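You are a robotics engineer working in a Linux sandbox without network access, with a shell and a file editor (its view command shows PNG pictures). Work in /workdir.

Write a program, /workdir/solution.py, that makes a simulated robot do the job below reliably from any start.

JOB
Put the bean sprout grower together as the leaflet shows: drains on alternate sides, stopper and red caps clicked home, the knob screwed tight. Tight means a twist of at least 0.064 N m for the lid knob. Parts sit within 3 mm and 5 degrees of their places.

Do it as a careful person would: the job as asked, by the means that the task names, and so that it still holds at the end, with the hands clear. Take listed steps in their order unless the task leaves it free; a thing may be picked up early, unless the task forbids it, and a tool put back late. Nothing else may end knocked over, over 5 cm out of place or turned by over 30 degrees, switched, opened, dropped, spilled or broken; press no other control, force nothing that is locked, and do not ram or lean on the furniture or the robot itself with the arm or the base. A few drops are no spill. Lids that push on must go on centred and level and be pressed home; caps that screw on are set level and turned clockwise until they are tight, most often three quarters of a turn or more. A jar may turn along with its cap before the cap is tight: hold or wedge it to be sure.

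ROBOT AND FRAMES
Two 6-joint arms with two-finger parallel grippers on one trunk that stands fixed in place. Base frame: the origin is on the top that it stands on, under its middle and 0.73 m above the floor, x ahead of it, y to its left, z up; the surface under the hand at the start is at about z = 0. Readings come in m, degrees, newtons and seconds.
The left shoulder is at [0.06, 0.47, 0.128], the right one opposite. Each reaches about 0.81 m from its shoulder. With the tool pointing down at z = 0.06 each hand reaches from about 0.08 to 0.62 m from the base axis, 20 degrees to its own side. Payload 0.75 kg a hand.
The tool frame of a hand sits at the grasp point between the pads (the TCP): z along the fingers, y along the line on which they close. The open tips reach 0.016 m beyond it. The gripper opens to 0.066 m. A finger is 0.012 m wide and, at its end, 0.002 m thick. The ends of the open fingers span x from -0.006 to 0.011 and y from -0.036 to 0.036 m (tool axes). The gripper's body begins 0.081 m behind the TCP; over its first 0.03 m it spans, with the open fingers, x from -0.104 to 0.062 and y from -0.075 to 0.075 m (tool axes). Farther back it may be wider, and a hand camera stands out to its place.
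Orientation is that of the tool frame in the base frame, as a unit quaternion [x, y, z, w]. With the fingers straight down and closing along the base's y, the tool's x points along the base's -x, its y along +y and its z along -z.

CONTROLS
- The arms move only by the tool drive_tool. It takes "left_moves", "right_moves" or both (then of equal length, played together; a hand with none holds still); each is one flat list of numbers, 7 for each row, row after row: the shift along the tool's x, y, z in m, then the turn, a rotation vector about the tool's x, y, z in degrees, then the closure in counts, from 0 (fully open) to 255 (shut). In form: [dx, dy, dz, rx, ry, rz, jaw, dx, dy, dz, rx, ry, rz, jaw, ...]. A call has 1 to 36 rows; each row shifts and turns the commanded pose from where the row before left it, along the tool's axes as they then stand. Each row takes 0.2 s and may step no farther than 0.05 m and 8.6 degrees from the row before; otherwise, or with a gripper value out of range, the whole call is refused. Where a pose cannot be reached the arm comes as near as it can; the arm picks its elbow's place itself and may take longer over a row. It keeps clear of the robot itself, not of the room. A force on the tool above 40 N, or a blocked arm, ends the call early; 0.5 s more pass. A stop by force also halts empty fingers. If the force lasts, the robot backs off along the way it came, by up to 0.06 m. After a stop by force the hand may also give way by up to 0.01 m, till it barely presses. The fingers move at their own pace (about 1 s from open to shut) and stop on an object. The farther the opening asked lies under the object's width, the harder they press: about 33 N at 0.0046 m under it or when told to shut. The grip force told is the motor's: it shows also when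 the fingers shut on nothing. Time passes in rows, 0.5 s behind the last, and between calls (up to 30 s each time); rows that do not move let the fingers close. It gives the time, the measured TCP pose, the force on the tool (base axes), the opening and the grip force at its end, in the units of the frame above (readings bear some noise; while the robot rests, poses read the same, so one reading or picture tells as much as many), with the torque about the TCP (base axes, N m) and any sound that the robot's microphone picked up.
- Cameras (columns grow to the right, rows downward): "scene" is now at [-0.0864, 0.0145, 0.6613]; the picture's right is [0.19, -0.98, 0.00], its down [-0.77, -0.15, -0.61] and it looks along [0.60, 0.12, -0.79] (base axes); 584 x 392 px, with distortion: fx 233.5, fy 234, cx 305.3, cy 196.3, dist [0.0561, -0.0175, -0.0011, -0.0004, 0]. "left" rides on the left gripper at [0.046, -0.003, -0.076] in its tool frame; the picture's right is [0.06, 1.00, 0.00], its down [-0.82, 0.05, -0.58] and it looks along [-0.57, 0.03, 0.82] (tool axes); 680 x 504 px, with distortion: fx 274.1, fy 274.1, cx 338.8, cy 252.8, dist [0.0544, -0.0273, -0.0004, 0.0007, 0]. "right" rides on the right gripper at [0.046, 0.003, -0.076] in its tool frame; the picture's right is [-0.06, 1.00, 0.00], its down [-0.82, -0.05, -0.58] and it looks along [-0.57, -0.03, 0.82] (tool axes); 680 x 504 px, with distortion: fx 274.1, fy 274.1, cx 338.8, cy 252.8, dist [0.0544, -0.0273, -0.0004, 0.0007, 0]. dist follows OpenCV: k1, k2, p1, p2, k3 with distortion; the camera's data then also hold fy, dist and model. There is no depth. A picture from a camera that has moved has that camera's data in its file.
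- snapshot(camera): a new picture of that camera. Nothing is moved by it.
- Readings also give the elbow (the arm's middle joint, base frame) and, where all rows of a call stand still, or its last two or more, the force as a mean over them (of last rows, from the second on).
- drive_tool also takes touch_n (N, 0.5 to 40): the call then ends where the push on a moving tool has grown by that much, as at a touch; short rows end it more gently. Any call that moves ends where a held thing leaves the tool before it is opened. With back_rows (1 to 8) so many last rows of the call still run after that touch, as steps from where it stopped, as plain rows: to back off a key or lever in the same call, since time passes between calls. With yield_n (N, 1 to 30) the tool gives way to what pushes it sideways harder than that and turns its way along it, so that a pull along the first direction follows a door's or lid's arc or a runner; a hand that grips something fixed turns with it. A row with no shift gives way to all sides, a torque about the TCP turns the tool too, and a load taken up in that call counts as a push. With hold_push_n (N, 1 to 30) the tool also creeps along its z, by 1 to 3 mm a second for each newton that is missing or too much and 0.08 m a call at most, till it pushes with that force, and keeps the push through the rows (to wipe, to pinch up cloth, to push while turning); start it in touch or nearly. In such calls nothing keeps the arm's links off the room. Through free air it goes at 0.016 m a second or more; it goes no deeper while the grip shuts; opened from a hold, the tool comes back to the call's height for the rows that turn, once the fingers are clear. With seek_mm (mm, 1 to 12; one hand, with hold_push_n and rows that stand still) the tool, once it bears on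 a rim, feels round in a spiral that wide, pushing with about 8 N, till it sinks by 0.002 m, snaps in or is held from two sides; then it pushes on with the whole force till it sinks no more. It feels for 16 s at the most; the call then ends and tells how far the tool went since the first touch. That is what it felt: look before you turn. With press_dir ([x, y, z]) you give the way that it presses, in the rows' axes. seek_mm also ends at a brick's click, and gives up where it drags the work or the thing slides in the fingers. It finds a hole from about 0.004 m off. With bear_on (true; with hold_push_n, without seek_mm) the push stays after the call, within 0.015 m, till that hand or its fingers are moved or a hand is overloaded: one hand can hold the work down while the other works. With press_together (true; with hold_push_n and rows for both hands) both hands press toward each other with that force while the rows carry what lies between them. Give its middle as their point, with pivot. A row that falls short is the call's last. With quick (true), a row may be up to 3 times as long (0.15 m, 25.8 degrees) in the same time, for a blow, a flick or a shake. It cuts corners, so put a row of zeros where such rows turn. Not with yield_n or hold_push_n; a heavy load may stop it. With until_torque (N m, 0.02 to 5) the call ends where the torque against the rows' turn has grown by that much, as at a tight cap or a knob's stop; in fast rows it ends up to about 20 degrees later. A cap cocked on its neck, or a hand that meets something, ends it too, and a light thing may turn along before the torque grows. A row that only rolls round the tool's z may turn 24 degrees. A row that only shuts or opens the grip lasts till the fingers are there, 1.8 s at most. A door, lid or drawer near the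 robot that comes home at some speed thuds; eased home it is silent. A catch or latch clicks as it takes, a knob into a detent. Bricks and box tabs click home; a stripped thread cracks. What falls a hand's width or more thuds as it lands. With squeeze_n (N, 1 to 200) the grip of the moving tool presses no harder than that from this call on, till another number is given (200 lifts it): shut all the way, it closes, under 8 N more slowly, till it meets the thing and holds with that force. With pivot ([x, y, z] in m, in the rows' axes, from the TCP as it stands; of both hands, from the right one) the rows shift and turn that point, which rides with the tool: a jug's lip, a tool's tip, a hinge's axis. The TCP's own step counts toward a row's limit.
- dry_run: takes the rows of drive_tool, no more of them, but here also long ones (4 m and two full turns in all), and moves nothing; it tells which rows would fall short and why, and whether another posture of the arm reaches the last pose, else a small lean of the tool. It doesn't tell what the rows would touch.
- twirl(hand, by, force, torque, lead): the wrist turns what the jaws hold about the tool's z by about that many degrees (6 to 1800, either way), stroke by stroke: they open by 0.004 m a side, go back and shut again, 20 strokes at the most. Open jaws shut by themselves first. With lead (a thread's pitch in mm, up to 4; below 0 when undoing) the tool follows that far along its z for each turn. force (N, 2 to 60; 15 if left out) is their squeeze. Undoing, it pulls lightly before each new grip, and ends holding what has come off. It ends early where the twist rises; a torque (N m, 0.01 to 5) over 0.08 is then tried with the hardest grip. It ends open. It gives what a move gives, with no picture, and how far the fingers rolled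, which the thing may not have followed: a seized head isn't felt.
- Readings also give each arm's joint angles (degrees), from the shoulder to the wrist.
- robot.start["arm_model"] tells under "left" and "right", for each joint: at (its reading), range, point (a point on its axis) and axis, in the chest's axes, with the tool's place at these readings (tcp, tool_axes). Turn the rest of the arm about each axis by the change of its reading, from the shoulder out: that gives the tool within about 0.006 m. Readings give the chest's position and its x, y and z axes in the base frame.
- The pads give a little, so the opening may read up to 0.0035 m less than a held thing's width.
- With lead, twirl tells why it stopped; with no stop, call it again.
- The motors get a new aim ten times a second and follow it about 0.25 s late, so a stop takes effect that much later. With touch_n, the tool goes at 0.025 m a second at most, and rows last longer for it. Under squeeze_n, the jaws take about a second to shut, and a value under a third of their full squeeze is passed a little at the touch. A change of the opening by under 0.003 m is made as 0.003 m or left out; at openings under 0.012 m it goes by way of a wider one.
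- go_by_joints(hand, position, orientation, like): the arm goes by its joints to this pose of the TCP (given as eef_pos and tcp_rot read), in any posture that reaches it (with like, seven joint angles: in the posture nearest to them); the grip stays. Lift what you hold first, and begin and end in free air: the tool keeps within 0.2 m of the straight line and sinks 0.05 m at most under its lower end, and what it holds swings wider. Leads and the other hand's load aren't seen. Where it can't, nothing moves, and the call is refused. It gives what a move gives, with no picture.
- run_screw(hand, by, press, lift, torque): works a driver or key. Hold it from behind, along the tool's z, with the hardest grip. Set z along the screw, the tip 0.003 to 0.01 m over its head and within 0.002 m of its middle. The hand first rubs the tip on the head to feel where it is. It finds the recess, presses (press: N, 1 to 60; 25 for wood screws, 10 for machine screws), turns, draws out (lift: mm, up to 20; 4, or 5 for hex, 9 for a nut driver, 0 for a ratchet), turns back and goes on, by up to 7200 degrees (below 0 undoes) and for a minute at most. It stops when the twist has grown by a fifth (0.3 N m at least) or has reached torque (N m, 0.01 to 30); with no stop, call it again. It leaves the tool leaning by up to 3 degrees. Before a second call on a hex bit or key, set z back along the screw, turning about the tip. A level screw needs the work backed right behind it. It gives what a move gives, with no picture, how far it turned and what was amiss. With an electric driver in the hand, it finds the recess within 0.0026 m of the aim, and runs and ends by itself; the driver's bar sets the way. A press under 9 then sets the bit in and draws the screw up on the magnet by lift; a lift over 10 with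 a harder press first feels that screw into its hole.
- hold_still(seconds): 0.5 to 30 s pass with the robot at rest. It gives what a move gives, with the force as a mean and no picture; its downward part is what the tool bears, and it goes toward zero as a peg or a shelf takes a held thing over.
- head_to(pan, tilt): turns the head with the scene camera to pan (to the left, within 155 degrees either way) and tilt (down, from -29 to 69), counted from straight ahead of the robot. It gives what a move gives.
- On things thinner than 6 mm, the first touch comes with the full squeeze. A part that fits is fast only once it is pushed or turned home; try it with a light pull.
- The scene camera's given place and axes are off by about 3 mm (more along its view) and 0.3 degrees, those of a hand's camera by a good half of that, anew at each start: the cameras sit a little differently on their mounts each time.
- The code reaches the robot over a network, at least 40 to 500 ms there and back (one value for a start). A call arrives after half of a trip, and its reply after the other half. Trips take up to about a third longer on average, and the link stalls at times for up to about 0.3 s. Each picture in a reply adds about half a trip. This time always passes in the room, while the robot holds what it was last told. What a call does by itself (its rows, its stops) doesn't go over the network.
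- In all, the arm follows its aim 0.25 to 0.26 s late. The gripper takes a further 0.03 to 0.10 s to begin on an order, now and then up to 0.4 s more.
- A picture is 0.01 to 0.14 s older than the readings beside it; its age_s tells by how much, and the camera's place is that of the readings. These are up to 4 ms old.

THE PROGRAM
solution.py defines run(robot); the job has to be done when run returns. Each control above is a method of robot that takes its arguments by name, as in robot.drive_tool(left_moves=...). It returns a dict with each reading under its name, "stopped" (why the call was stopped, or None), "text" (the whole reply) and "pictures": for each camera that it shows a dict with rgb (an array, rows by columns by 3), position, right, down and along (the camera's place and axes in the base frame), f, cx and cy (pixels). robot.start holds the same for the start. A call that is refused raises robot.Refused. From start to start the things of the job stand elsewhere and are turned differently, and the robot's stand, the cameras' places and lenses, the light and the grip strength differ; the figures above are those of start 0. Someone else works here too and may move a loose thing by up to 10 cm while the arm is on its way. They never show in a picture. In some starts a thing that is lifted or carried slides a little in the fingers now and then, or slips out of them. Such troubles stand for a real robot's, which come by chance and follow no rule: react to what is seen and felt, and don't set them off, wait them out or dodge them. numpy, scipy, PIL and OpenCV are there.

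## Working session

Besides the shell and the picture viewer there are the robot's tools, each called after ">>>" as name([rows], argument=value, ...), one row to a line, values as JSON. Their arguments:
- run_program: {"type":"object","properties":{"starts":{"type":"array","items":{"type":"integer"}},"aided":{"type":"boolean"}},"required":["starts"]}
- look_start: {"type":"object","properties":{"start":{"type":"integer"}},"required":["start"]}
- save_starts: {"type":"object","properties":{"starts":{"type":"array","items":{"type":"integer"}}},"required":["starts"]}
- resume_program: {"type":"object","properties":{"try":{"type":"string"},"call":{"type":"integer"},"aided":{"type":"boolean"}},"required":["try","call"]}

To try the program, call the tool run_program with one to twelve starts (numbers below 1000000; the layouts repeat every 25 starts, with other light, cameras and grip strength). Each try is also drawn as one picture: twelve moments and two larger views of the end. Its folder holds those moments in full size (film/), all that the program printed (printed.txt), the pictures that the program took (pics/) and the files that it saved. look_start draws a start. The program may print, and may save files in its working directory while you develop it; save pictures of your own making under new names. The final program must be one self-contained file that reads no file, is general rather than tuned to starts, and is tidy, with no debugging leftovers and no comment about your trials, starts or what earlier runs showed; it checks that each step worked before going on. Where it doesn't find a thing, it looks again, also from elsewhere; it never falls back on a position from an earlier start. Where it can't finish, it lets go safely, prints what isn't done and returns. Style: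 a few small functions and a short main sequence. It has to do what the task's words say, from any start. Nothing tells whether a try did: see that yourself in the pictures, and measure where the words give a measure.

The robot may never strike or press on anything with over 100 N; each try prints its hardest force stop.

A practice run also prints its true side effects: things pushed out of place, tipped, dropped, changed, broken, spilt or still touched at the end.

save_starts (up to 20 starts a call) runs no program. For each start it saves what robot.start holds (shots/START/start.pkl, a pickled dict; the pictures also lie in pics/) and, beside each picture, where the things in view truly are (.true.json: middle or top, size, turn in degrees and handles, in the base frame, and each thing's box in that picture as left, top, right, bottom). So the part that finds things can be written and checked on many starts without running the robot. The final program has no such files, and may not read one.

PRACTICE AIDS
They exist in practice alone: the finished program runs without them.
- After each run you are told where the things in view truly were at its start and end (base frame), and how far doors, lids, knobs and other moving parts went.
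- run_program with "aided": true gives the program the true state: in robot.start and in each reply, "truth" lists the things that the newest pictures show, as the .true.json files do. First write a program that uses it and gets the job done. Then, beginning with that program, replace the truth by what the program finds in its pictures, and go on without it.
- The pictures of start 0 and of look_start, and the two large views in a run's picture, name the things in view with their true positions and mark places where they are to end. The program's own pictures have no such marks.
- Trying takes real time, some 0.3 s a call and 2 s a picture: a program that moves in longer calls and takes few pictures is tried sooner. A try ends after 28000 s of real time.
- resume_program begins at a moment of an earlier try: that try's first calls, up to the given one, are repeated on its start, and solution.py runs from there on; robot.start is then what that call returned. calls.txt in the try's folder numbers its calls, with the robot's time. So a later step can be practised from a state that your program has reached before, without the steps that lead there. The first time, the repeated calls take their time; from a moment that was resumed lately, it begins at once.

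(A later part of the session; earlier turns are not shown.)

```bash
cd /workdir; cat src/a_*.py src/b_*.py src/d_*.py
```

```text
"""Puts the bean sprout grower together. Lengths are in mm and angles in degrees."""
import itertools

import cv2
import numpy as np
from scipy.optimize import least_squares
from scipy.spatial.transform import Rotation

inv, norm = np.linalg.inv, np.linalg.norm


# ---------------------------------------------------------------- poses

def pose(x=0.0, y=0.0, z=0.0, rx=0.0, ry=0.0, rz=0.0):
    """The 4 x 4 matrix of a shift and a rotation vector."""
    T = np.eye(4)
    T[:3, :3] = cv2.Rodrigues(np.radians([rx, ry, rz]))[0]
    T[:3, 3] = x, y, z
    return T


def vector(T):
    """The shift and the rotation vector of a pose."""
    return np.r_[T[:3, 3], Rotation.from_matrix(T[:3, :3]).as_rotvec(degrees=True)]


def carry(T, points):
    return points @ T[:3, :3].T + T[:3, 3]


def yaw_of(T):
    return np.degrees(np.arctan2(T[1, 0] - T[0, 1], T[0, 0] + T[1, 1]))


def tilt_of(T):
    return np.degrees(np.arccos(np.clip(T[2, 2], -1, 1)))


def level(T, z=0.0):
    """The pose set upright at a height."""
    return pose(T[0, 3], T[1, 3], z, rz=yaw_of(T))


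def apart(A, B):
    """The distance of two poses over the table."""
    return norm(A[:2, 3] - B[:2, 3])


def wrap(angle, period=360):
    return (angle + period / 2) % period - period / 2


# ---------------------------------------------------------------- shapes

class Sweep:
    """A profile of (offset, height) corners, swept round a rounded rectangle."""

    def __init__(self, half, radius, profile, centre=(0, 0)):
        self.core = np.ones(2) * half - radius
        self.radius, self.centre = radius, np.array(centre, float)
        self.profile = np.array(profile, float)
        step = np.diff(self.profile, axis=0)
        self.faces = np.c_[step[:, 1], -step[:, 0]] / norm(step, axis=1)[:, None]

    def offset(self, P):
        d = abs(P[..., :2] - self.centre) - self.core
        return norm(np.maximum(d, 0), axis=-1) + np.minimum(d.max(-1), 0) - self.radius

    def distance(self, P):
        """How far points are from it; all that lies under its walls counts as solid."""
        offset, top = self.offset(P), self.profile[:, 1].max()
        if self.profile[-1, 1] < top:
            offset = np.maximum(offset, self.profile[-2, 0] - offset)
        d = np.stack([offset, P[..., 2] - top], -1)
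        return norm(np.maximum(d, 0), axis=-1) + np.minimum(d.max(-1), 0)

    def inside(self, P):
        offset = self.offset(P)
        hit = np.zeros(offset.shape, bool)
        for (o0, z0), (o1, z1) in zip(self.profile, self.profile[1:]):
            if z0 != z1:
                t = (P[..., 2] - z0) / (z1 - z0)
                hit ^= (t >= 0) & (t < 1) & (offset < o0 + t * (o1 - o0))
        return hit

    def outline(self):
        """Points of the rectangle's core and the outward normals there."""
        points, normals = [], []
        for k in range(4):
            out = np.array([np.cos(k * np.pi / 2), np.sin(k * np.pi / 2)])
            along = np.array([-out[1], out[0]])
            reach, length = self.core[k % 2], self.core[1 - k % 2]
            count = int(length / 2.2)
            for t in (np.arange(count) + 0.5) / max(count, 1) * 2 - 1:
                points.append(out * reach + along * length * t)
                normals.append(out)
            count = min(int(self.radius), 4) if length else min(int(2 * self.radius), 14)
            for a in (np.arange(count) + 0.5) / max(count, 1) * np.pi / 2:
                points.append(out * reach + along * length)
                normals.append(out * np.cos(a) + along * np.sin(a))
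        return np.array(points) + self.centre, np.array(normals)

    def rings(self):
        """For each convex corner of the profile: its points and the normals of both faces."""
        core, out = self.outline()
        ones = np.ones(len(core))
        for (offset, z), a, b in zip(self.profile[1:], self.faces, self.faces[1:]):
            if a[0] * b[1] - a[1] * b[0] > 0:
                yield (np.c_[core + out * (self.radius + offset), z * ones],
                       np.c_[out * a[0], a[1] * ones], np.c_[out * b[0], b[1] * ones],
                       np.c_[-out[:, 1], out[:, 0], 0 * ones],
                       ones * (min(a[0], b[0]) >= 0))

    def flanks(self, eye):
        """The upright outlines of the rounded corners as seen from the eye."""
        walls = [(a, b) for a, b in zip(self.profile, self.profile[1:])
                 if a[0] == b[0] and b[1] > a[1] + 2]
        for signs in itertools.product((-1, 1), repeat=2):
            axis = self.centre + self.core * signs
            view = eye[:2] - axis
            for ((offset, z0), (_, z1)), side in itertools.product(walls, (-1, 1)):
                radius = self.radius + offset
                angle = np.arctan2(view[1], view[0]) + side * np.arccos(min(1, radius / norm(view)))
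                out = np.array([np.cos(angle), np.sin(angle)])
                if norm(view) > 1.3 * radius and min(out * signs) > 0:
                    for z in np.linspace(z0, z1, 4 + int((z1 - z0) / 4))[1:-1]:
                        yield (*(axis + out * radius), z, 0, 0, 1, *-out, 0, 1)


class Shape:
    """A kind of part, with its origin under its middle and its x toward the drain or notch."""

    def __init__(self, name, colour, half, height, sweeps, handle=(), rim=9):
        self.name, self.colour, self.half, self.height = name, colour, half, height
        self.sweeps, self.handle, self.rim, self.round = sweeps, list(handle), rim, half < 20
        self.reach = np.hypot(1.42 * half, height) + 3
        self.waist = np.mean([sweep.profile[:, 1].max() for sweep in sweeps]) * 0.6
        rings = [np.concatenate(column) for column in zip(*(r for s in sweeps for r in s.rings()))]
        points, a, b = rings[:3]
        free = ~self.inside(points + 0.5 * (a - b)) & ~self.inside(points + 0.5 * (b - a))
        self.ring = [column[free] for column in rings]

    def inside(self, P):
        return np.any([sweep.inside(P) for sweep in self.sweeps + self.handle], axis=0)

    def distance(self, P):
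        return np.min([sweep.distance(P) for sweep in self.sweeps + self.handle], axis=0)

    def edges(self, eye):
        """Rows of point, tangent, way to the lit side and whether it bounds the whole part."""
        points, a, b, tangent, outer = self.ring
        view = (eye - points) / norm(eye - points, axis=1)[:, None]
        fa, fb = (a * view).sum(1), (b * view).sum(1)
        contour = fa * fb < 0
        crease = (np.minimum(fa, fb) > 0.15) & (a[:, 2] > 0.99) & (abs(b[:, 2]) < 0.01)
        inward = np.where(contour[:, None], -(a + b), -b)
        rows = np.c_[points, tangent, inward, outer * contour][contour | crease]
        flanks = [row for sweep in self.sweeps for row in sweep.flanks(eye)]
        return np.vstack([rows] + flanks)


def block(z0, z1, bevel=0.0):
    """The profile of a plain block, with a bevel round its top."""
    top = [(0, z1 - bevel), (-bevel, z1)] if bevel else [(0, z1)]
    return [(-1, z0), (0, z0)] + top + [(-bevel - 1, z1)]


def tray_shape(name, colour):
    shell = Sweep(62, 12, [(-4, 0), (-4, 7), (0, 7), (0, 44), (-3, 44), (-3, 8), (-4, 8)])
    return Shape(name, colour, 62, 44, [shell], rim=3)


PIPE_X, FLOOR, NESTING = 36.0, 8.0, 6.0
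BASIN = Shape("basin", "cream", 68, 55, [
    Sweep(68, 18, [(-1, 0), (0, 0), (0, 55), (-8.7, 55), (-8.7, 12.6), (-10, 12.6)])])
GREEN = tray_shape("green tray", "green")
BLUE = tray_shape("blue tray", "blue")
TRAYS = GREEN, BLUE
MESH = Shape("mesh", "white", 56, 24, [
    Sweep((39, 56), 0, block(0, 5.3), (-17, 0)),
    Sweep((17, 21.5), 0, block(0, 5.3), (39, 34.5)),
    Sweep((17, 21.5), 0, block(0, 5.3), (39, -34.5))], handle=[Sweep((18, 3.5), 0, block(5, 25))])
LID = Shape("lid", "green", 62, 36, [
    Sweep(62, 12, [(-4, 0), (-4, 6), (0, 6), (0, 10), (-2, 12), (-3, 12)])],
    handle=[Sweep(13, 13, block(12, 25)), Sweep(5, 5, block(24, 37))])
CAP = Shape("cap", "red", 9, 24, [Sweep(9, 9, block(0, 24, 2.5))])
KNOB = Shape("knob", "wood", 15, 25, [Sweep(15, 15, block(0, 25, 3))])
STOPPER = Shape("stopper", "black", 14, 34, [
    Sweep(7, 7, block(0, 8.5)), Sweep(14, 14, block(8.5, 12)), Sweep(6.5, 6.5, block(12, 34, 1.5))], rim=0)


class Fingers:
    """The room that a hand's fingers and body take, in its tool frame, with a margin."""
    reach = 175

    def __init__(self, width):
        self.width = width

    def inside(self, P):
        depth, y = 17 - P[..., 2], abs(P[..., 1]) - self.width / 2
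        body = (depth > 98) & (abs(P[..., 0] + 20) < 83) & (abs(P[..., 1]) < 75)
        return body | ((depth > 0) & (depth < 100) & (abs(P[..., 0]) < np.minimum(7 + 0.3 * depth, 26))
                       & (y > 0.08 * depth) & (y < 3.5 + 0.45 * depth))


# ---------------------------------------------------------------- kinematics and calibration

SHOULDERS = {"left": np.array([60, 470, 128.0]), "right": np.array([60, -470, 128.0])}
UPPER_ARM, FOREARM, HAND = np.array([60, 0, 300.0]), 300.0, 200.0
TOOL_AXES = np.array([[0, 0, 1.0], [0, 1, 0], [-1, 0, 0]])


def spin(axis, angle):
    c, s = np.cos(np.radians(angle)), np.sin(np.radians(angle))
    i, j = (axis + 1) % 3, (axis + 2) % 3
    R = np.eye(3)
    R[i, i], R[i, j], R[j, i], R[j, j] = c, -s, s, c
    return R


def forward(side, joints):
    """The tool's pose at these joint angles."""
    R = spin(2, joints[0]) @ spin(1, joints[1])
    elbow = SHOULDERS[side] + R @ UPPER_ARM
    R = R @ spin(1, joints[2] - 90)
    wrist = elbow + FOREARM * R[:, 0]
    R = R @ spin(0, joints[3]) @ spin(1, joints[4]) @ spin(0, joints[5])
    T = np.eye(4)
    T[:3, :3], T[:3, 3] = R @ TOOL_AXES, wrist + HAND * R[:, 0]
    return T


def backward(side, T):
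    """The joint angles, with the elbow up, that bring the tool to a pose or as near as can be."""
    w = T[:3, 3] - HAND * T[:3, 2] - SHOULDERS[side]
    upper, span, crook = norm(UPPER_ARM), norm(w), np.arctan2(UPPER_ARM[0], UPPER_ARM[2])
    lift = np.arccos(np.clip((upper ** 2 + span ** 2 - FOREARM ** 2) / (2 * upper * span), -1, 1))
    bend = np.arccos(np.clip((upper ** 2 + FOREARM ** 2 - span ** 2) / (2 * upper * FOREARM), -1, 1))
    waist, shoulder, elbow = np.degrees([np.arctan2(w[1], w[0]),
                                         np.arctan2(norm(w[:2]), w[2]) - lift - crook,
                                         np.pi - bend + crook])
    M = (spin(2, waist) @ spin(1, shoulder + elbow - 90)).T @ T[:3, :3] @ TOOL_AXES.T
    wrist = np.arctan2(M[1, 0], -M[2, 0]), np.arccos(np.clip(M[0, 0], -1, 1)), np.arctan2(M[0, 1], M[0, 2])
    return np.r_[waist, shoulder, elbow, np.degrees(wrist)]


def tool_reading(reply, side):
    T = pose(*np.multiply(reply[side + "_eef_pos"], 1000))
    T[:3, :3] = Rotation.from_quat(reply[side + "_tcp_rot"]).as_matrix()
    return T


class Camera:
    """The scene camera, which truly sits a little off its given place."""
    doubt = np.array([4, 4, 6, 0.4, 0.4, 0.4])

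    def __init__(self, robot, name):
        self.robot, self.name = robot, name
        self.gains = table_gains(robot.start["pictures"][name])
        self.errors = np.zeros(len(self.doubt))

    def true_place(self, given, errors):
        return given @ pose(*errors)

    def picture(self, shot=None):
        shot = shot or self.robot.snapshot(camera=self.name)["pictures"][self.name]
        return Picture(shot, self.true_place(camera_place(shot), self.errors), self.gains)


class HandCamera(Camera):
    """A hand's camera. Its errors are the arm's: of the joints, of the base and of the tool."""
    doubt = np.array([3, 3, 3, 3, 3, 3, 6, 6, 6, 2, 2, 2, 0.2, 0.2, 0.2])

    def __init__(self, robot, name):
        super().__init__(robot, name)
        self.mount = inv(tool_reading(robot.start, name)) @ camera_place(robot.start["pictures"][name])

    def true_place(self, given, errors):
        joints = backward(self.name, given @ inv(self.mount)) + errors[:6]
        return pose(*errors[6:9]) @ forward(self.name, joints) @ pose(*errors[9:]) @ self.mount

    def true_tool(self, joints):
        """Where the fingers truly are when the joints read so."""
        return pose(*self.errors[6:9]) @ forward(self.name, joints + self.errors[:6])

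    def joints_for(self, T):
        return backward(self.name, pose(*-self.errors[6:9]) @ T) - self.errors[:6]


class Part:
    """A part, its pose as last seen and the height of what it stands on."""

    def __init__(self, shape, T):
        self.shape, self.T, self.z = shape, T, 0.0
        self.drain_known = False


class Sighting:
    """A part on the table as one picture shows it, for the calibration."""

    def __init__(self, camera, picture, part, fit):
        self.camera, self.part, self.given = camera, part, camera_place(picture.shot)
        self.view = inv(picture.place) @ fit.T
        floor = np.diag([0.6, 0.6, 0.8, 0.5, 0.5, 0.25]) ** 2 * max(1, norm(self.view[:3, 3]) / 220) ** 2
        self.weight = inv(np.linalg.cholesky(4 * fit.cov + floor))


def calibrate(sightings):
    """Adjusts the cameras' errors and the parts' places on the table till the sightings agree."""
    cameras = list(dict.fromkeys(s.camera for s in sightings))
    parts = list(dict.fromkeys(s.part for s in sightings))
    starts = [c.errors for c in cameras] + [np.r_[p.T[:2, 3], yaw_of(p.T)] for p in parts]
    cuts = np.cumsum([len(values) for values in starts])[:-1]

    def misses(x):
        values = dict(zip(cameras + parts, np.split(x, cuts)))
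        back = {p: inv(pose(*values[p][:2], rz=values[p][2])) for p in parts}
        places, out = {}, [values[c] / c.doubt for c in cameras]
        for s in sightings:
            key = s.given.tobytes()
            if key not in places:
                places[key] = s.camera.true_place(s.given, values[s.camera])
            miss = s.weight @ vector(back[s.part] @ places[key] @ s.view)
            out.append(miss / (1 + miss @ miss / 16) ** 0.25)
        return np.concatenate(out)

    found = np.split(least_squares(misses, np.concatenate(starts), max_nfev=8, ftol=1e-3).x, cuts)
    for camera, errors in zip(cameras, found):
        camera.errors = errors
    for part, (x, y, yaw) in zip(parts, found[len(cameras):]):
        part.T = pose(x, y, rz=yaw)


def sight_parts(camera, picture, parts, spread, solids):
    """Sightings of the square parts, in a picture whose place is in doubt by a spread."""
    square = [p for p in parts if not p.shape.round]
    move = align(picture, [(p.shape, p.T) for p in square], picture.place, np.array(spread), solids)
    picture.place = inv(move) @ picture.place
    solids = [(shape, inv(move) @ T) for shape, T in solids]
    for part in square:
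        others = solids + [(p.shape, p.T) for p in square if p is not part]
        fit = locate(picture, part.shape, part.T, (4, 4, 4, 2, 2, 2), others)
        down = picture.place[2, 3] / norm((picture.place - part.T)[:3, 3])
        if fit.share > 0.7 and fit.count > 50 and down > 0.45:
            yield Sighting(camera, picture, part, fit)
```

```bash
cd /workdir; cat src/e_*.py src/f_*.py
```

```text
# ---------------------------------------------------------------- arms

OPEN = 66.0
SHOULDER, WRIST = np.eye(6)[1], np.eye(6)[3:]
DOWN = pose(ry=180)
JOINT_LIMITS = np.array([[-170, -95, 30, -140, 15, -168], [170, 66, 165, 140, 118, 168]])


def hand_spheres(width):
    """Balls (x, y, z, radius) in the tool frame that fill a hand."""
    fingers = [(2, side * (width / 2 + y), z, r) for side in (-1, 1)
               for y, z, r in ((0, 10, 6), (3, -4, 10), (7, -28, 17), (10, -56, 26))]
    return np.array(fingers + [(-6, -48, -102, 33), (-6, 48, -102, 33), (-6, 0, -102, 33), (48, 0, -90, 17),
                               (-55, 0, -118, 36), (-90, 0, -118, 36), (0, 0, -155, 45), (0, 0, -210, 50)])


class Trouble(Exception):
    """A step has not worked."""


class Arm:
    """An arm that is led in true poses, making up for the friction in its joints.

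    A joint stays put while its command lies within a band round its reading, so each is
    commanded to the edge of that band in the way it is to go. The bands are learnt as it moves."""

    def __init__(self, robot, side):
        self.robot, self.side, self.camera = robot, side, HandCamera(robot, side)
        self.band = np.array([[-0.15, -1.2, -0.5, -0.05, -0.9, -0.3], [0.2, 0.4, 0.5, 0.2, -0.5, 0.1]])
        self.opening, self.load = OPEN, None
        self.read(robot.start)
        self.command = backward(side, pose(*tool_reading(robot.start, side)[:3, 3]) @ DOWN)

    def read(self, reply):
        self.joints = backward(self.side, tool_reading(reply, self.side))
        self.width = reply[self.side + "_grip_width"] * 1000
        return reply

    @property
    def tool(self):
        return self.camera.true_tool(self.joints)

    def fingers(self):
        return Fingers(self.width), self.tool

    def spheres(self, joints, width=None):
        """The hand and the forearm at these joint angles, as balls in the base frame."""
        T, balls = self.camera.true_tool(joints), hand_spheres(self.opening if width is None else width)
        elbow = SHOULDERS[self.side] + spin(2, joints[0]) @ spin(1, joints[1]) @ UPPER_ARM
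        forearm = np.linspace(T[:3, 3] - HAND * T[:3, 2], elbow, 6)[1:]
        return np.r_[np.c_[carry(T, balls[:, :3]), balls[:, 3]], np.c_[forearm, np.full(5, 40)]]

    def loaded(self, joints):
        """The arm's balls together with some for the part that it holds."""
        if self.load is None:
            return self.spheres(joints)
        shape, grip = self.load
        reach = 0 if shape.round else shape.half - 18
        centres = np.array([(x, y, 18) for x in (-reach, 0, reach) for y in (-reach, 0, reach)])
        centres = carry(self.camera.true_tool(joints) @ grip, centres)
        return np.r_[self.spheres(joints), np.c_[centres, np.full(9, 20)]]

    def line(self, start, goal, step):
        """Joint angles along a straight line of the tool from one set of them to another."""
        a, b = self.camera.true_tool(start), self.camera.true_tool(goal)
        count = int(max(norm((a - b)[:3, 3]) / step, norm(vector(inv(a) @ b)[3:]) / 8,
                        abs(goal - start).max() / 8)) + 1
        path = []
        for t in np.arange(1, count + 1) / count:
            T = self.camera.true_tool(start + t * (goal - start))
            T[:3, 3] = (a + t * (b - a))[:3, 3]
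            path.append(np.clip(self.camera.joints_for(T), JOINT_LIMITS[0] - 5, JOINT_LIMITS[1] + 5))
        return path

    def send(self, commands, **options):
        """Plays commanded joint angles as rows."""
        jaw = float(np.clip((OPEN - self.opening) / OPEN * 255, 0, 255))
        rows = []
        for command in commands:
            step = inv(forward(self.side, self.command)) @ forward(self.side, command)
            shift, turn = np.split(vector(step), 2)
            count = int(max(norm(shift) / 49.5, norm(turn) / 8.5)) + 1
            for k in range(count):
                back = pose(0, 0, 0, *(-turn * k / count))[:3, :3]
                rows.append([*(back @ shift / count / 1000), *(turn / count), jaw])
            self.command = command
        for first in range(0, len(rows), 36):
            moves = {self.side + "_moves": np.ravel(rows[first:first + 36]).tolist()}
            reply = self.read(self.robot.drive_tool(**moves, **options))
            if reply["stopped"]:
                self.rest()
                raise Trouble(f"the {self.side} arm was stopped ({reply['stopped']})")
        return reply

    def rest(self):
        """Commands the arm to where it is, after a call that has left its command elsewhere."""
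        T = forward(self.side, self.joints)
        self.command = self.joints
        self.read(self.robot.go_by_joints(hand=self.side, position=(T[:3, 3] / 1000).tolist(),
                                          orientation=Rotation.from_matrix(T[:3, :3]).as_quat().tolist()))

    def follow(self, path, learn=True, **options):
        """Leads the joints along a path."""
        at, way, lead = self.joints, np.zeros(6), self.command - self.joints
        commands = []
        for joints in path + path[-1:]:
            moving = abs(joints - at) > 0.06
            way = np.where(moving, np.sign(joints - at), way)
            lead = np.where(moving, np.where(way > 0, self.band[1], self.band[0]), lead)
            at = np.where(moving, joints, at)
            commands.append(at + lead)
        reply = self.send(commands, **options)
        if learn:
            short = (at - self.joints) * abs(way)
            self.band += 0.3 * np.clip(short, -0.6, 0.6) * np.array([way < 0, way > 0])
        return reply

    def move(self, T, step=45, **options):
        return self.follow(self.line(self.joints, self.camera.joints_for(T), step), **options)

    def settle(self, T, within=0.6, tries=5):
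        """Moves till the readings put the tool at a pose."""
        for _ in range(tries):
            miss = vector(inv(T) @ self.tool)
            if norm(miss[:3]) < within and norm(miss[3:]) < 0.7 * within:
                return
            self.move(T, 20)

    def set_jaws(self, opening, **options):
        self.opening = opening
        return self.send([self.command], **options)



    @property
    def carried(self):
        """The pose of the part in the hand."""
        return self.tool @ self.load[1]

    def holding_at(self, T):
        """The tool pose that holds the load at a pose."""
        return T @ inv(self.load[1])

    def swung(self, joints, z):
        """The joint angles after the shoulder alone has brought the load to a height."""
        for _ in range(3):
            at = (self.camera.true_tool(joints) @ self.load[1])[:3, 3]
            joints = joints + SHOULDER * np.degrees((at[2] - z) / norm((at - SHOULDERS[self.side])[:2]))
        return joints

    def landing(self, joints, goal):
        """How the load would miss a goal if the shoulder alone lowered it."""
        return vector(inv(goal) @ self.camera.true_tool(self.swung(joints, goal[2, 3])) @ self.load[1])

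    def poised(self, goal, gap):
        """The joint angles that hold the load a gap over a goal, a swing of the shoulder away."""
        return self.swung(self.camera.joints_for(self.holding_at(goal)), goal[2, 3] + gap)

    def aim(self, goal, gap, within):
        """Brings the load's landing onto a goal, by the wrist alone when little is left to do."""
        for _ in range(8):
            miss = self.landing(self.joints, goal)
            note("    aim", miss, "gap %.1f" % (self.carried[2, 3] - goal[2, 3]))
            if (abs(miss) < within).all():
                return
            if norm(miss[:2]) > 3.5 or (abs(miss[3:5]) > within[3:5]).any():
                self.follow(self.line(self.joints, self.poised(goal, gap + 2), 10))
            else:
                slopes = np.transpose([self.landing(self.joints + turn, goal) - miss for turn in WRIST])
                wanted = -miss * (abs(miss) > 0.6 * within)
                self.follow([self.joints + np.linalg.solve(slopes[[0, 1, 5]], wanted[[0, 1, 5]]) @ WRIST])

    def sink(self, z):
        """Lowers the load by the shoulder alone, so that the other joints add no error."""
        goal = self.swung(self.joints, z)
        count = int(abs(self.carried[2, 3] - z) / 3) + 1
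        return self.follow(list(np.linspace(self.joints, goal, count + 1)[1:]), learn=False)
# ---------------------------------------------------------------- the bench

KIT = {BASIN: 1, LID: 1, BLUE: 1, MESH: 3, GREEN: 3, STOPPER: 1, CAP: 4, KNOB: 1}


class Bench:
    """The robot and what it knows of the parts."""

    def __init__(self, robot):
        self.robot, self.head = robot, Camera(robot, "scene")
        self.left, self.right = self.arms = Arm(robot, "left"), Arm(robot, "right")
        self.parts, self.sightings, self.overviews = [], [], [self.head.picture(robot.start["pictures"]["scene"])]
        self.clutter, self.stack = [], []

    def other(self, arm):
        return self.right if arm is self.left else self.left

    def of(self, shape):
        return [part for part in self.parts if part.shape is shape]

    def loose(self, shape):
        return [part for part in self.of(shape) if part not in self.stack]

    def solids(self, *but):
        return [(p.shape, p.T) for p in self.parts if p not in but] + [arm.fingers() for arm in self.arms]

    def map_clutter(self):
        """Marks, in each overview, what is neither table nor a part."""
        self.clutter = []
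        for picture in self.overviews:
            r, g, b = cv2.split(picture.smooth)
            mask = np.uint8(~((r > 1.15 * g) & (r < 1.5 * g) & (b < 0.6 * r) & (b > 0.3 * r)))
            for part in self.parts:
                half, top = part.shape.half + 10, part.shape.height + 5
                corners = np.array(list(itertools.product((-half, half), (-half, half), (0, top))))
                cv2.fillConvexPoly(mask, cv2.convexHull(np.int32(picture.pixels(carry(part.T, corners)))), 0)
            mask = cv2.morphologyEx(mask, cv2.MORPH_OPEN, np.ones((5, 5), np.uint8))
            self.clutter.append((picture, cv2.distanceTransform(1 - mask, cv2.DIST_L2, 3)))

    def clutter_gap(self, balls):
        """The gap between balls and clutter, which may be wherever a ball and its foot both show it."""
        gap = np.full(len(balls), -np.inf if self.clutter else np.inf)
        for (picture, distance), points in itertools.product(self.clutter, (balls[:, :3], balls[:, :3] * (1, 1, 0))):
            size = norm(points - picture.place[:3, 3], axis=1) / picture.shot["f"]
            gap = np.maximum(gap, sample(distance, picture.pixels(points)) * size - balls[:, 3])
        return gap

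    def crowding(self, balls, ignore=(), others=None):
        """A cost for how near balls come to the parts, to clutter and to other balls."""
        centres, radii = balls[:, :3], balls[:, 3]
        gaps = [(p.shape.distance(carry(inv(p.T), centres)) - radii).min() for p in self.parts
                if p not in ignore and (norm(centres - p.T[:3, 3], axis=1) - radii).min() < 2 * p.shape.half + 30]
        gaps.append(self.clutter_gap(balls).min() + 4)
        gaps.append((balls[:, 2] - balls[:, 3])[balls[:, 3] > 12].min(initial=99))
        if others is not None:
            gaps.append((norm(balls[:, None, :3] - others[:, :3], axis=2) - balls[:, 3:] - others[:, 3]).min() - 15)
        return (np.maximum(12 - np.array(gaps), 0) ** 2).sum() / 30

    def hazard(self, arm, T, width=None, ignore=(), others=None):
        """A cost for holding the tool at a pose; over 10 is unfit."""
        joints = arm.camera.joints_for(T)
        margin = np.minimum(joints - JOINT_LIMITS[0], JOINT_LIMITS[1] - joints)
        if margin.min() < 0:
            return 1000.0
        return (np.maximum(14 - margin, 0) ** 2).sum() / 50 + self.crowding(arm.spheres(joints, width), ignore, others)

    def travel(self, arm, T, ignore=(), descent=0):
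        """Goes to a pose by the lowest way that is clear, which may end in a slow descent."""
        end, T = arm.camera.joints_for(T), lifted(arm, T, T[2, 3] + descent) if descent else T
        goal, other = arm.camera.joints_for(T), self.other(arm)
        others, best = other.spheres(other.joints), None
        for rise in (None, 0, 30, 60, 100, 150, 200):
            stops = [arm.joints, goal]
            if rise is not None:
                height = max(arm.tool[2, 3], T[2, 3]) + rise
                stops[1:1] = [arm.camera.joints_for(lifted(arm, U, height)) for U in (arm.tool, T)
                              if U[2, 3] < height - 5]
            path = [joints for a, b in zip(stops, stops[1:]) for joints in arm.line(a, b, 45)]
            cost = sum(self.crowding(arm.loaded(joints), ignore, others) for joints in path[:-1]) + len(path) / 4
            if best is None or cost < best[0]:
                best = cost, path
        note("  travel", arm.side, len(best[1]), "cost %.1f" % (best[0] - len(best[1]) / 4))
        return arm.follow(best[1] + (arm.line(goal, end, 8) if descent else []))

    def viewpoint(self, arm, target, distance, slant=(0, 20), others=None, near=None):
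        """A clear pose whose camera shows a target from a distance, at a slant from straight above."""
        random, best = np.random.default_rng(1), (np.inf, None)
        near = arm.joints if near is None else near
        for _ in range(400):
            bearing, roll = random.uniform(-180, 180, 2)
            aim = pose(ry=random.uniform(15, 19)) @ pose(rx=random.uniform(-15, 15))
            eye = (pose(*target, rz=bearing) @ pose(ry=random.uniform(*slant)) @ pose(z=distance, rz=roll - bearing)
                   @ DOWN @ aim)
            T = eye @ pose(*-arm.camera.mount[:3, 3])
            cost = tilt_of(T @ DOWN) / 20 + abs(arm.camera.joints_for(T) - near).max() / 60
            if cost < best[0]:
                best = min(best, (cost + self.hazard(arm, T, OPEN, others=others), T), key=lambda b: b[0])
        return best[1]

    def park(self, arm):
        """Takes an arm out of the other's way and of the scene camera's view."""
        side = np.sign(SHOULDERS[arm.side][1])
        T = pose(270, side * 350, 290, rz=-side * 45) @ DOWN
        if norm((arm.tool - T)[:3, 3]) > 40:
            self.travel(arm, T)

    def vacant(self, shape, T, ignore=()):
        """Whether no known part stands where one of this kind is seen."""
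        return all(apart(T, p.T) > 0.85 * (shape.half + p.shape.half) for p in self.parts if p not in ignore)

    def add(self, shape, fits):
        """Takes up the parts found that are still missing."""
        for fit in fits:
            if self.vacant(shape, fit.T) and len(self.of(shape)) < KIT[shape]:
                self.parts.append(Part(shape, level(fit.T)))

    def views(self, around):
        """Pictures of ever more of the table: near a place, from the head, then patch by patch."""
        spots = [(x, y, 0) for x in (420, 230) for y in (0, 170, -170, 340, -340)]
        spots = [around, None] + sorted(spots, key=lambda spot: norm(spot - around))
        for spot in spots:
            free = [arm for arm in self.arms if arm.load is None]
            arm = None if spot is None else min(free, key=lambda a: norm(SHOULDERS[a.side] - spot))
            for idle in self.arms:
                if idle is not arm:
                    self.park(idle)
            if arm is None:
                yield self.head.picture()
            else:
                arm.opening = OPEN
                self.travel(arm, self.viewpoint(arm, spot, 290, (0, 30)))
                yield arm.camera.picture()

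    def hunt(self, shape, around, z=0.0, ignore=()):
        """The pose of a part of this kind that stands where none is known."""
        for picture in self.views(np.r_[around[:2], z]):
            for fit in search(picture, shape, self.solids(*ignore), z):
                if self.vacant(shape, fit.T, ignore):
                    note("  hunted", shape.name, vector(fit.T), "score %.2f" % fit.score)
                    return level(fit.T, z)
        raise Trouble(f"the {shape.name} is not to be seen")

    def overview(self):
        """Finds the large parts with the scene camera."""
        picture = self.head.picture()
        self.overviews.append(picture)
        for shape in KIT:
            if not shape.round:
                self.add(shape, search(picture, shape, []))
        self.sightings += sight_parts(self.head, picture, self.parts, (1, 1, 1, 0.1, 0.1, 0.1), [])
        self.map_clutter()

    def sight(self, arm, spread):
        """Takes a picture with a hand's camera and calibrates the arm by it."""
        picture = arm.camera.picture()
        self.sightings += sight_parts(arm.camera, picture, self.parts, spread, [arm.fingers()])
        calibrate(self.sightings)
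        return picture.shot

    def survey(self):
        self.robot.head_to(pan=0, tilt=58)
        for arm in self.arms:
            self.park(arm)
        self.overview()
        basin, shots = self.of(BASIN)[0].T[:3, 3], []
        for arm, shape in zip(self.arms, (GREEN, MESH)):
            own = np.mean([p.T[:3, 3] for p in self.of(shape)], axis=0)
            views = [(own, 300, (0, 20), -90), (basin + (110, 0, 0), 310, (0, 20), 0),
                     (basin + (0, 0, 30), 240, (35, 45), 90), (own, 250, (0, 20), 130)]
            for k, (target, distance, slant, roll) in enumerate(views):
                near = np.r_[arm.joints[:5], roll]
                self.travel(arm, self.viewpoint(arm, target, distance, slant, near=near))
                shots.append((arm, self.sight(arm, (7, 7, 7, 3, 3, 3) if k < 3 else (4, 4, 4, 1, 1, 1))))
            self.park(arm)
        for shape in (STOPPER, CAP, KNOB):
            fits = []
            for arm, shot in shots:
                picture = arm.camera.picture(shot)
                fingers = Fingers(OPEN), picture.place @ inv(arm.camera.mount)
                fits += search(picture, shape, self.solids() + [fingers])
            self.add(shape, sorted(fits, key=lambda fit: -fit.score * fit.count))
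        self.map_clutter()


def lifted(arm, T, height):
    """A tool pose raised to a height, and drawn in as far as the arm's reach demands."""
    T = pose(z=height - T[2, 3]) @ T
    wrist = T[:3, 3] - HAND * T[:3, 2] - SHOULDERS[arm.side]
    room = np.sqrt(max(580 ** 2 - wrist[2] ** 2, 0))
    return pose(*(wrist[:2] * min(0, room / norm(wrist[:2]) - 1))) @ T
```

```bash
cd /workdir; cat src/g_*.py; cat dev/m.py dev/logger.py dev/p1.py dev/build.py
```

```text
# ---------------------------------------------------------------- taking parts

# For each kind: how high above its foot the fingers bite, and how wide it is there.
BITES = {GREEN: (28, 2.2), BLUE: (28, 2.2), MESH: (17, 4.7), LID: (23, 22), CAP: (18, 16), KNOB: (16, 28), STOPPER: (27, 11)}
LEANS = 0, 5, -5, 10, -10, 15, -15, 20, -20, 30, -30


def grips(shape):
    """The tool poses, in a part's frame, by which it can be held, each with its lean."""
    height = BITES[shape][0]
    if shape in TRAYS:
        holds = [pose(rz=wall) @ pose(60.5, 0, height, rz=side) for wall in range(0, 360, 90) for side in (90, -90)]
    else:
        holds = [pose(z=height, rz=yaw) for yaw in range(0, 360, 180 if shape is MESH else 15)]
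    return [(hold @ DOWN @ pose(ry=lean) @ pose(z=-8), lean) for lean in LEANS for hold in holds]


def look_pose(part, grip):
    return pose(z=45 if part.shape.round else 70) @ part.T @ grip


def take_cost(bench, arm, part, grip):
    return (bench.hazard(arm, part.T @ grip, BITES[part.shape][1] + 18, [part])
            + bench.hazard(arm, look_pose(part, grip), OPEN, [part]))


def put_cost(bench, arm, part, T):
    ignore = [part] + [p for p in bench.stack if p.shape is MESH]
    return sum(bench.hazard(arm, pose(z=z) @ T, BITES[part.shape][1] + 10, ignore) for z in (0, 50)) / 2


def plan(bench, parts, base, place):
    """The easiest arm, part, grip and place on the base. Parts near the stack go first."""
    places = [place @ pose(rz=turn) for turn in range(0, 360, 15 if parts[0].shape.round else 360)]
    best = (np.inf,)
    for arm in bench.arms:
        puts = {}
        for part in sorted(parts, key=lambda p: apart(p.T, base.T)):
            for grip, lean in grips(part.shape):
                cost = abs(lean) / 5 + min(apart(part.T, base.T), 200) / 10
                cost += take_cost(bench, arm, part, grip) if cost < best[0] else np.inf
                for place in places if cost < min(best[0], 1000) else ():
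                    key = (np.round(place @ grip, 2) + 0.0).tobytes()
                    if key not in puts:
                        puts[key] = put_cost(bench, arm, part, base.T @ place @ grip)
                    if cost + puts[key] < best[0]:
                        best = cost + puts[key], arm, part, grip, place
    if best[0] > 200:
        raise Trouble("no hand can reach it")
    note("plan", best[0], best[1].side, vector(best[2].T), "grip", yaw_of(best[3] @ DOWN), tilt_of(best[3] @ DOWN), "place", yaw_of(best[4]))
    return best[1:]


def find(bench, picture, part, prior, spread):
    """Whether a picture shows a part near a pose; if so, the part's pose is put right."""
    fit = locate(picture, part.shape, prior, spread, bench.solids(part))
    note("  find", part.shape.name, vector(inv(prior) @ fit.T), "share %.2f count %d score %.2f" % (fit.share, fit.count, fit.score))
    found = fit.share > 0.55 and fit.count > 20
    if found:
        part.T = fit.T
    return found


def find_standing(bench, picture, part):
    spread = (4, 4, 0.7, 0.3, 0.3, 0.01) if part.shape.round else (4, 4, 2, 0.7, 0.7, 2)
    return find(bench, picture, part, level(part.T, part.z), spread)


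def replace(bench, part):
    """Searches for a loose part that is not where it was."""
    bench.parts.remove(part)
    bench.parts.append(Part(part.shape, bench.hunt(part.shape, part.T[:3, 3])))


def find_drain(bench, arm, tray):
    """Looks into a tray from above to see on which side its drain pipe stands."""
    near = arm.joints + 100 * WRIST[2] * -np.sign(arm.joints[5])
    bench.travel(arm, bench.viewpoint(arm, tray.T[:3, 3] + (0, 0, 20), 190, (0, 12), near=near))
    picture = arm.camera.picture()
    if not find_standing(bench, picture, tray):
        return replace(bench, tray)
    turn = pipe_turn(picture, tray.shape, tray.T, bench.solids(tray))
    if turn is not None:
        tray.T, tray.drain_known = tray.T @ pose(rz=turn), True


def look_at(bench, arm, part, grip):
    """Goes over a part and looks. True if it lies as was thought."""
    thought = part.T
    bench.travel(arm, look_pose(part, grip))
    if not find_standing(bench, arm.camera.picture(), part):
        replace(bench, part)
        return False
    return apart(part.T, thought) < 10 and abs(yaw_of(inv(thought) @ part.T)) < 8


def holds(arm, shape):
    """Whether the fingers stand as far apart as they do on a part."""
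    width = BITES[shape][1]
    return abs(arm.width - width) < 1.2 + 0.1 * width


def take(bench, arm, part, grip):
    """Picks up a part that the hand has just looked at."""
    T = level(part.T, part.T[2, 3]) @ grip
    arm.opening = BITES[part.shape][1] + 19
    arm.move(pose(z=25) @ T, 20)
    arm.move(pose(z=1) @ T, 6)
    arm.settle(T, 2, 3)
    note("  at grip", vector(inv(T) @ arm.tool))
    arm.set_jaws(0)
    note("  closed", arm.width)
    arm.load = part.shape, inv(arm.tool) @ part.T
    arm.move(pose(z=30) @ arm.tool, 15)
    if not holds(arm, part.shape):
        raise Trouble(f"the {part.shape.name} is not in the fingers")


def fetch(bench, shape, base, place):
    """Picks up a part of a kind so that it can be put in a place on the base."""
    for _ in range(8):
        while len(bench.of(shape)) < KIT[shape] and not bench.loose(shape):
            bench.parts.append(Part(shape, bench.hunt(shape, base.T[:3, 3] + (120, 0, 0))))
        arm, part, grip, turned = plan(bench, bench.loose(shape), base, place)
        bench.park(bench.other(arm))
        arm.opening = OPEN
        if shape in TRAYS and not part.drain_known:
            find_drain(bench, arm, part)
        elif look_at(bench, arm, part, grip):
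            take(bench, arm, part, grip)
            return arm, part, turned
    raise Trouble(f"no {shape.name} is seen well enough to be taken")


# ---------------------------------------------------------------- placing parts

# For each kind: how high over its seat it first meets the part below.
ENTRIES = {GREEN: 6, BLUE: 6, LID: 6, MESH: 36, STOPPER: 9.5, CAP: 16, KNOB: 12}
GAP = 6
FINE = np.array([0.6, 0.6, 9, 1.2, 1.2, 0.45])


def find_base(bench, picture, base):
    """Whether a picture shows the top of the stack where it was; if not, it is searched for."""
    before = level(base.T, base.z)
    found = find_standing(bench, picture, base)
    if not found:
        T = bench.hunt(base.shape, base.T[:3, 3], base.z, bench.stack)
        base.T = T @ pose(rz=90 * round(yaw_of(inv(T) @ before) / 90))
    for part in bench.stack:
        if part is not base:
            part.T = level(base.T, base.z) @ inv(before) @ part.T
    return found


def watch(bench, arm, picture, part):
    """Sees how a part lies in the hand."""
    spread = (2, 2, 1, 2, 2, 0.01) if part.shape.round else (3, 3, 3, 2, 2, 2)
    if not (holds(arm, part.shape) and any(find(bench, picture, part, arm.carried, np.multiply(spread, k)) for k in (1, 3))):
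        raise Trouble(f"the {part.shape.name} is not seen in the hand")
    arm.load = part.shape, inv(arm.tool) @ part.T


def go_over(bench, arm, part, entry, gap):
    bench.travel(arm, arm.camera.true_tool(arm.poised(entry, gap)), [part], descent=24)


def let_go(arm):
    arm.set_jaws(arm.width + 12)
    arm.load = None
    arm.move(pose(z=50) @ arm.tool, 15)


def post_watcher(bench, arm, base, place):
    """Has the free hand's camera look at the top of the stack, clear of where the other will work."""
    watcher = bench.other(arm)
    for _ in range(3):
        goal = base.T @ place
        room = np.vstack([arm.spheres(arm.camera.joints_for(arm.holding_at(pose(z=z) @ goal))) for z in (0, 40, 80)])
        watcher.opening = OPEN
        target = base.T[:3, 3] + (0, 0, base.shape.height + 10)
        bench.travel(watcher, bench.viewpoint(watcher, target, 240, (40, 55), others=room))
        if find_base(bench, watcher.camera.picture(), base):
            return watcher
    raise Trouble("the stack is not seen well")


def sits(part, goal, within=1.6):
    miss = vector(inv(goal) @ part.T)
    note("  sits", miss, true_near(part.shape, part.T))
    return norm(miss[:2]) < 4 and abs(miss[2]) < within and norm(miss[3:5]) < within and abs(miss[5]) < 4


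def nest(bench, arm, part, base, place):
    """Lowers a tray, mesh or lid into the top of the stack while the other hand's camera watches."""
    watcher = post_watcher(bench, arm, base, place)
    goal = base.T @ place
    entry, inside = (goal @ pose(z=ENTRIES[part.shape] - depth) for depth in (0, NESTING))
    go_over(bench, arm, part, entry, GAP + 2)
    for _ in range(6):
        for _ in range(4):
            watch(bench, arm, watcher.camera.picture(), part)
            if (abs(arm.landing(arm.joints, entry)) < 1.3 * FINE).all():
                break
            arm.aim(entry, GAP, FINE)
        note("  landing", arm.landing(arm.joints, entry), true_near(part.shape, part.T), true_near(base.shape, base.T))
        arm.sink(inside[2, 3] - 3)
        find(bench, watcher.camera.picture(), part, arm.carried, (2, 2, 3, 3, 3, 1))
        miss = vector(inv(inside) @ part.T)
        note("  sunk", miss, vector(inv(inside) @ arm.carried))
        if miss[2] < 1.6 and norm(miss[3:5]) < 2:
            break
        arm.follow(arm.line(arm.joints, arm.poised(entry, GAP + 4), 6))
    else:
        raise Trouble(f"the {part.shape.name} does not go in")
    if part.shape is MESH:
        arm.move(arm.holding_at(goal @ pose(z=-2)), 5, learn=False)
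        note("  down", vector(inv(goal) @ arm.carried))
    let_go(arm)
    bench.park(arm)
    if not (find(bench, watcher.camera.picture(), part, goal, (2, 2, 2, 2, 2, 2)) and sits(part, goal)):
        raise Trouble(f"the {part.shape.name} does not sit")


def slip_on(bench, arm, part, base, place):
    """Brings a small part into its hole or onto its peg, by the camera of the hand that holds it."""
    rise = pose(z=ENTRIES[part.shape])
    for _ in range(3):
        go_over(bench, arm, part, base.T @ place @ rise, 45)
        picture = arm.camera.picture()
        watch(bench, arm, picture, part)
        if find_base(bench, picture, base):
            break
    for _ in range(5):
        arm.follow(arm.line(arm.joints, arm.poised(base.T @ place @ rise, GAP + 2), 8))
        find_base(bench, arm.camera.picture(), base)
        goal = base.T @ place
        arm.aim(goal @ rise, GAP, FINE * (1, 1, 1, 1.3, 1.3, 9))
        note("  landing", arm.landing(arm.joints, goal @ rise), true_near(part.shape, arm.carried), true_near(base.shape, base.T))
        arm.sink((goal @ rise)[2, 3] - 8)
        arm.move(arm.holding_at(goal @ pose(z=-2)), 4, learn=False)
        note("  sunk", vector(inv(goal) @ arm.carried))
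        if (arm.carried - goal)[2, 3] < ENTRIES[part.shape] - 4:
            return
    raise Trouble(f"the {part.shape.name} does not go on")


def click_home(bench, arm, part, base, place):
    """Fits the stopper or a cap and pushes ever harder till it snaps in."""
    slip_on(bench, arm, part, base, place)
    start = arm.tool
    for depth in range(7, 36, 4):
        reply = arm.move(pose(z=-depth) @ start, 2.5, learn=False) if depth == 7 else arm.send([arm.camera.joints_for(pose(z=-depth) @ start) + lead] * 2)
        lead = arm.command - arm.camera.joints_for(pose(z=-depth) @ start)
        note("  push", depth, vector(inv(base.T @ place) @ arm.carried), reply[arm.side + "_contact_force"])
        if "snap" in reply["text"] or "click" in reply["text"]:
            arm.send([arm.joints + arm.band.mean(0)])
            let_go(arm)
            return
    raise Trouble(f"the {part.shape.name} does not snap in")


def put(bench, shape, base, place, fit):
    """Takes a part of a kind and fits it in a place on the base."""
    note("=====", shape.name, bench.robot.n)
    arm, part, turned = fetch(bench, shape, base, place)
    fit(bench, arm, part, base, turned)
    part.T, part.z = base.T @ turned, base.z + place[2, 3]
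    bench.stack.append(part)
    return part


def facing(T):
    """A square part's pose, counted so that its x points to the robot's right."""
    return T @ pose(rz=90 * round((-90 - yaw_of(T)) / 90))


def assemble(bench):
    top = bench.of(BASIN)[0]
    top.T, bench.stack = facing(top.T), [top]
    put(bench, STOPPER, top, pose(z=3), click_home)
    for shape, turn in ((GREEN, 0), (GREEN, 180), (GREEN, 180), (BLUE, 180)):
        top = put(bench, shape, top, pose(z=top.shape.height - NESTING, rz=turn), nest)
        if shape is GREEN:
            put(bench, MESH, top, pose(z=FLOOR), nest)
        put(bench, CAP, top, pose(PIPE_X, 0, FLOOR), click_home)
    for lid in bench.of(LID):
        lid.T = facing(lid.T)
    top = put(bench, LID, top, pose(z=top.shape.height - NESTING, rz=180), nest)
def main(robot):
    b=robot.bench=Bench(robot); b.survey(); assemble(b)
    print('DONE',robot.n)
    for a in b.arms: b.park(a)
run=dev(main)
# ---- dev logging
import pickle, time, traceback
np.set_printoptions(precision=2,suppress=True,linewidth=170)
LOG=[]; TRUTH=[]
def note(*a): print(*a)
NAMES={'drip basin':BASIN,'sprouting tray':GREEN,'watering tray':BLUE,'seed mesh':MESH,'grower lid':LID,'siphon cap':CAP,'lid knob':KNOB,'basin stopper':STOPPER}
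class Spy:
    def __init__(s,robot): s._r=robot; s.start=robot.start; s.Refused=robot.Refused; s.n=0; s.bench=None; s._keep('start',{},robot.start)
    def _keep(s,name,kw,r):
        e={k:v for k,v in r.items() if k not in('pictures',)}; e['call']=name; e['kw']=kw; e['n']=s.n; e['tag']=name
        e['pictures']={c:{k:v for k,v in p.items() if k!='rgb'}|{'png':cv2.imencode('.png',p['rgb'][:,:,::-1])[1]} for c,p in r.get('pictures',{}).items()}
        b=getattr(s,'bench',None)
        if b: e['state']=dict(parts=[(p.shape.name,p.T) for p in b.parts],errors={c.name:c.errors for c in(b.head,b.left.camera,b.right.camera)},arms={a.side:(a.joints,a.command,a.band.copy(),a.width) for a in b.arms},zs=[(p.z,p.drain_known) for p in b.parts],stack=[b.parts.index(p) for p in b.stack if p in b.parts],hands={a.side:(a.opening,a.load and (a.load[0].name,a.load[1])) for a in b.arms})
        LOG.append(e)
        if 'truth' in r: TRUTH[:]=r['truth']
        extra=[l for l in r['text'].split('\n') if not l.startswith(('left_','right_','chest','head','time_s','truth')) and 'joints allow' not in l and l.strip()]
        if name not in('start','snapshot') and (r['stopped'] or extra): print('   #',s.n,name,r['stopped'],[x[:300] for x in extra])
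    def __getattr__(s,name):
        def call(**kw):
            s.n+=1; r=getattr(s._r,name)(**kw); s._keep(name,kw,r); return r
        return call
def true_near(name,T):
    c=[t for t in TRUTH if NAMES.get(t['name']) is name]
    if not c: return None
    t=min(c,key=lambda t:norm(np.array(t['centre'])*1e3-carry(T,np.array([0,0,name.height/2]))))
    return (np.array(t['centre'])*1e3).round().tolist(),t['yaw'],t['tilt'],t['foot_top_z']
def dev(main):
    def run(robot):
        spy=Spy(robot)
        try: main(spy)
        except Exception: print(traceback.format_exc())
        pickle.dump(LOG,open('log.pkl','wb'))
    return run
def restore(robot,run,i):
    import glob
    L=pickle.load(open(glob.glob(f'/workdir/runs/{run}*')[0]+'/log.pkl','rb'))
    def dec(r):
        for p in r['pictures'].values(): p['rgb']=cv2.imdecode(p['png'],1)[:,:,::-1].copy()
        return r
    now=robot.start; robot.start=dec(L[0]); b=Bench(robot); robot.start=now; LOG[:]=[{k:v for k,v in L[0].items()}]+L[1:i+1]; robot.n=i
    for p in L[0]['pictures'].values(): del p['rgb']
    by={s.name:s for s in KIT}
    first=next(r for r in L[1:] if 'scene' in r['pictures'] and r['call']=='snapshot'); b.overviews.append(b.head.picture(dec(first)['pictures']['scene'])); del first['pictures']['scene']['rgb']
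    b.parts=[Part(by[n],T) for n,T in next(r['state']['parts'] for r in L if len(r.get('state',{}).get('parts',[]))>=14)]; b.map_clutter()
    st=L[min(i+1,len(L)-1)]['state']; b.parts=[Part(by[n],T) for n,T in st['parts']]; b.stack=[b.parts[k] for k in st['stack']]
    for p,z in zip(b.parts,st['zs']): p.z,p.drain_known=z
    for c in(b.head,b.left.camera,b.right.camera): c.errors=st['errors'][c.name]
    st=L[i]['state']
    for a in b.arms:
        a.joints,a.command,a.band,a.width=st['arms'][a.side]; a.opening,load=st['hands'][a.side]; a.load=load and (by[load[0]],load[1])
        if a.side+'_eef_pos' in now: a.read(now)
    robot.bench=b; return b
from vis import *
import builtins
for n in [int(a) for a in sys.argv[1:]] or range(25):
    rb=Fake(start(n)); b=Bench(rb); b.parts=[Part(s,T) for s,T in alltru(n)]; b.map_clutter()
    top=b.of(BASIN)[0]; b.stack=[top]; out=[]; t0=time.process_time()
    def note(*a):
        if a[0]=='plan': out.append('%s%.0f/%d'%(a[2][0],a[1]-min(apart(pose(*a[3][:3]),top.T),200)/10,round(a[6])))
    def put(shape,base,place):
        try: arm,part,grip,turned=plan(b,b.loose(shape),base,place)
        except Trouble: out.append('FAIL'); part=b.loose(shape)[0]; turned=place
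        out[-1]=shape.name[0].upper()+':'+out[-1]
        part.T=base.T@turned; b.stack.append(part); return part
    put(STOPPER,top,pose(z=3))
    for shape,turn in((GREEN,0),(GREEN,180),(GREEN,180),(BLUE,180)):
        top=put(shape,top,pose(z=top.shape.height-6,rz=turn))
        if shape is GREEN: put(MESH,top,pose(z=8))
        put(CAP,top,pose(36,0,8))
    top=put(LID,top,pose(z=38,rz=180)); put(KNOB,top,pose(z=24))
    print(n,*out,'%.0fs'%(time.process_time()-t0),flush=True)
import glob,sys
def src(extra=()):
    return ''.join(open(f).read() for f in sorted(glob.glob('/workdir/src/?_*.py'))+list(extra))
if __name__=='__main__':
    s=src(sys.argv[1:]).rstrip()+'\n'; compile(s,'solution.py','exec'); open('/workdir/solution.py','w').write(s); print(len(s.split('\n')),'lines')
```

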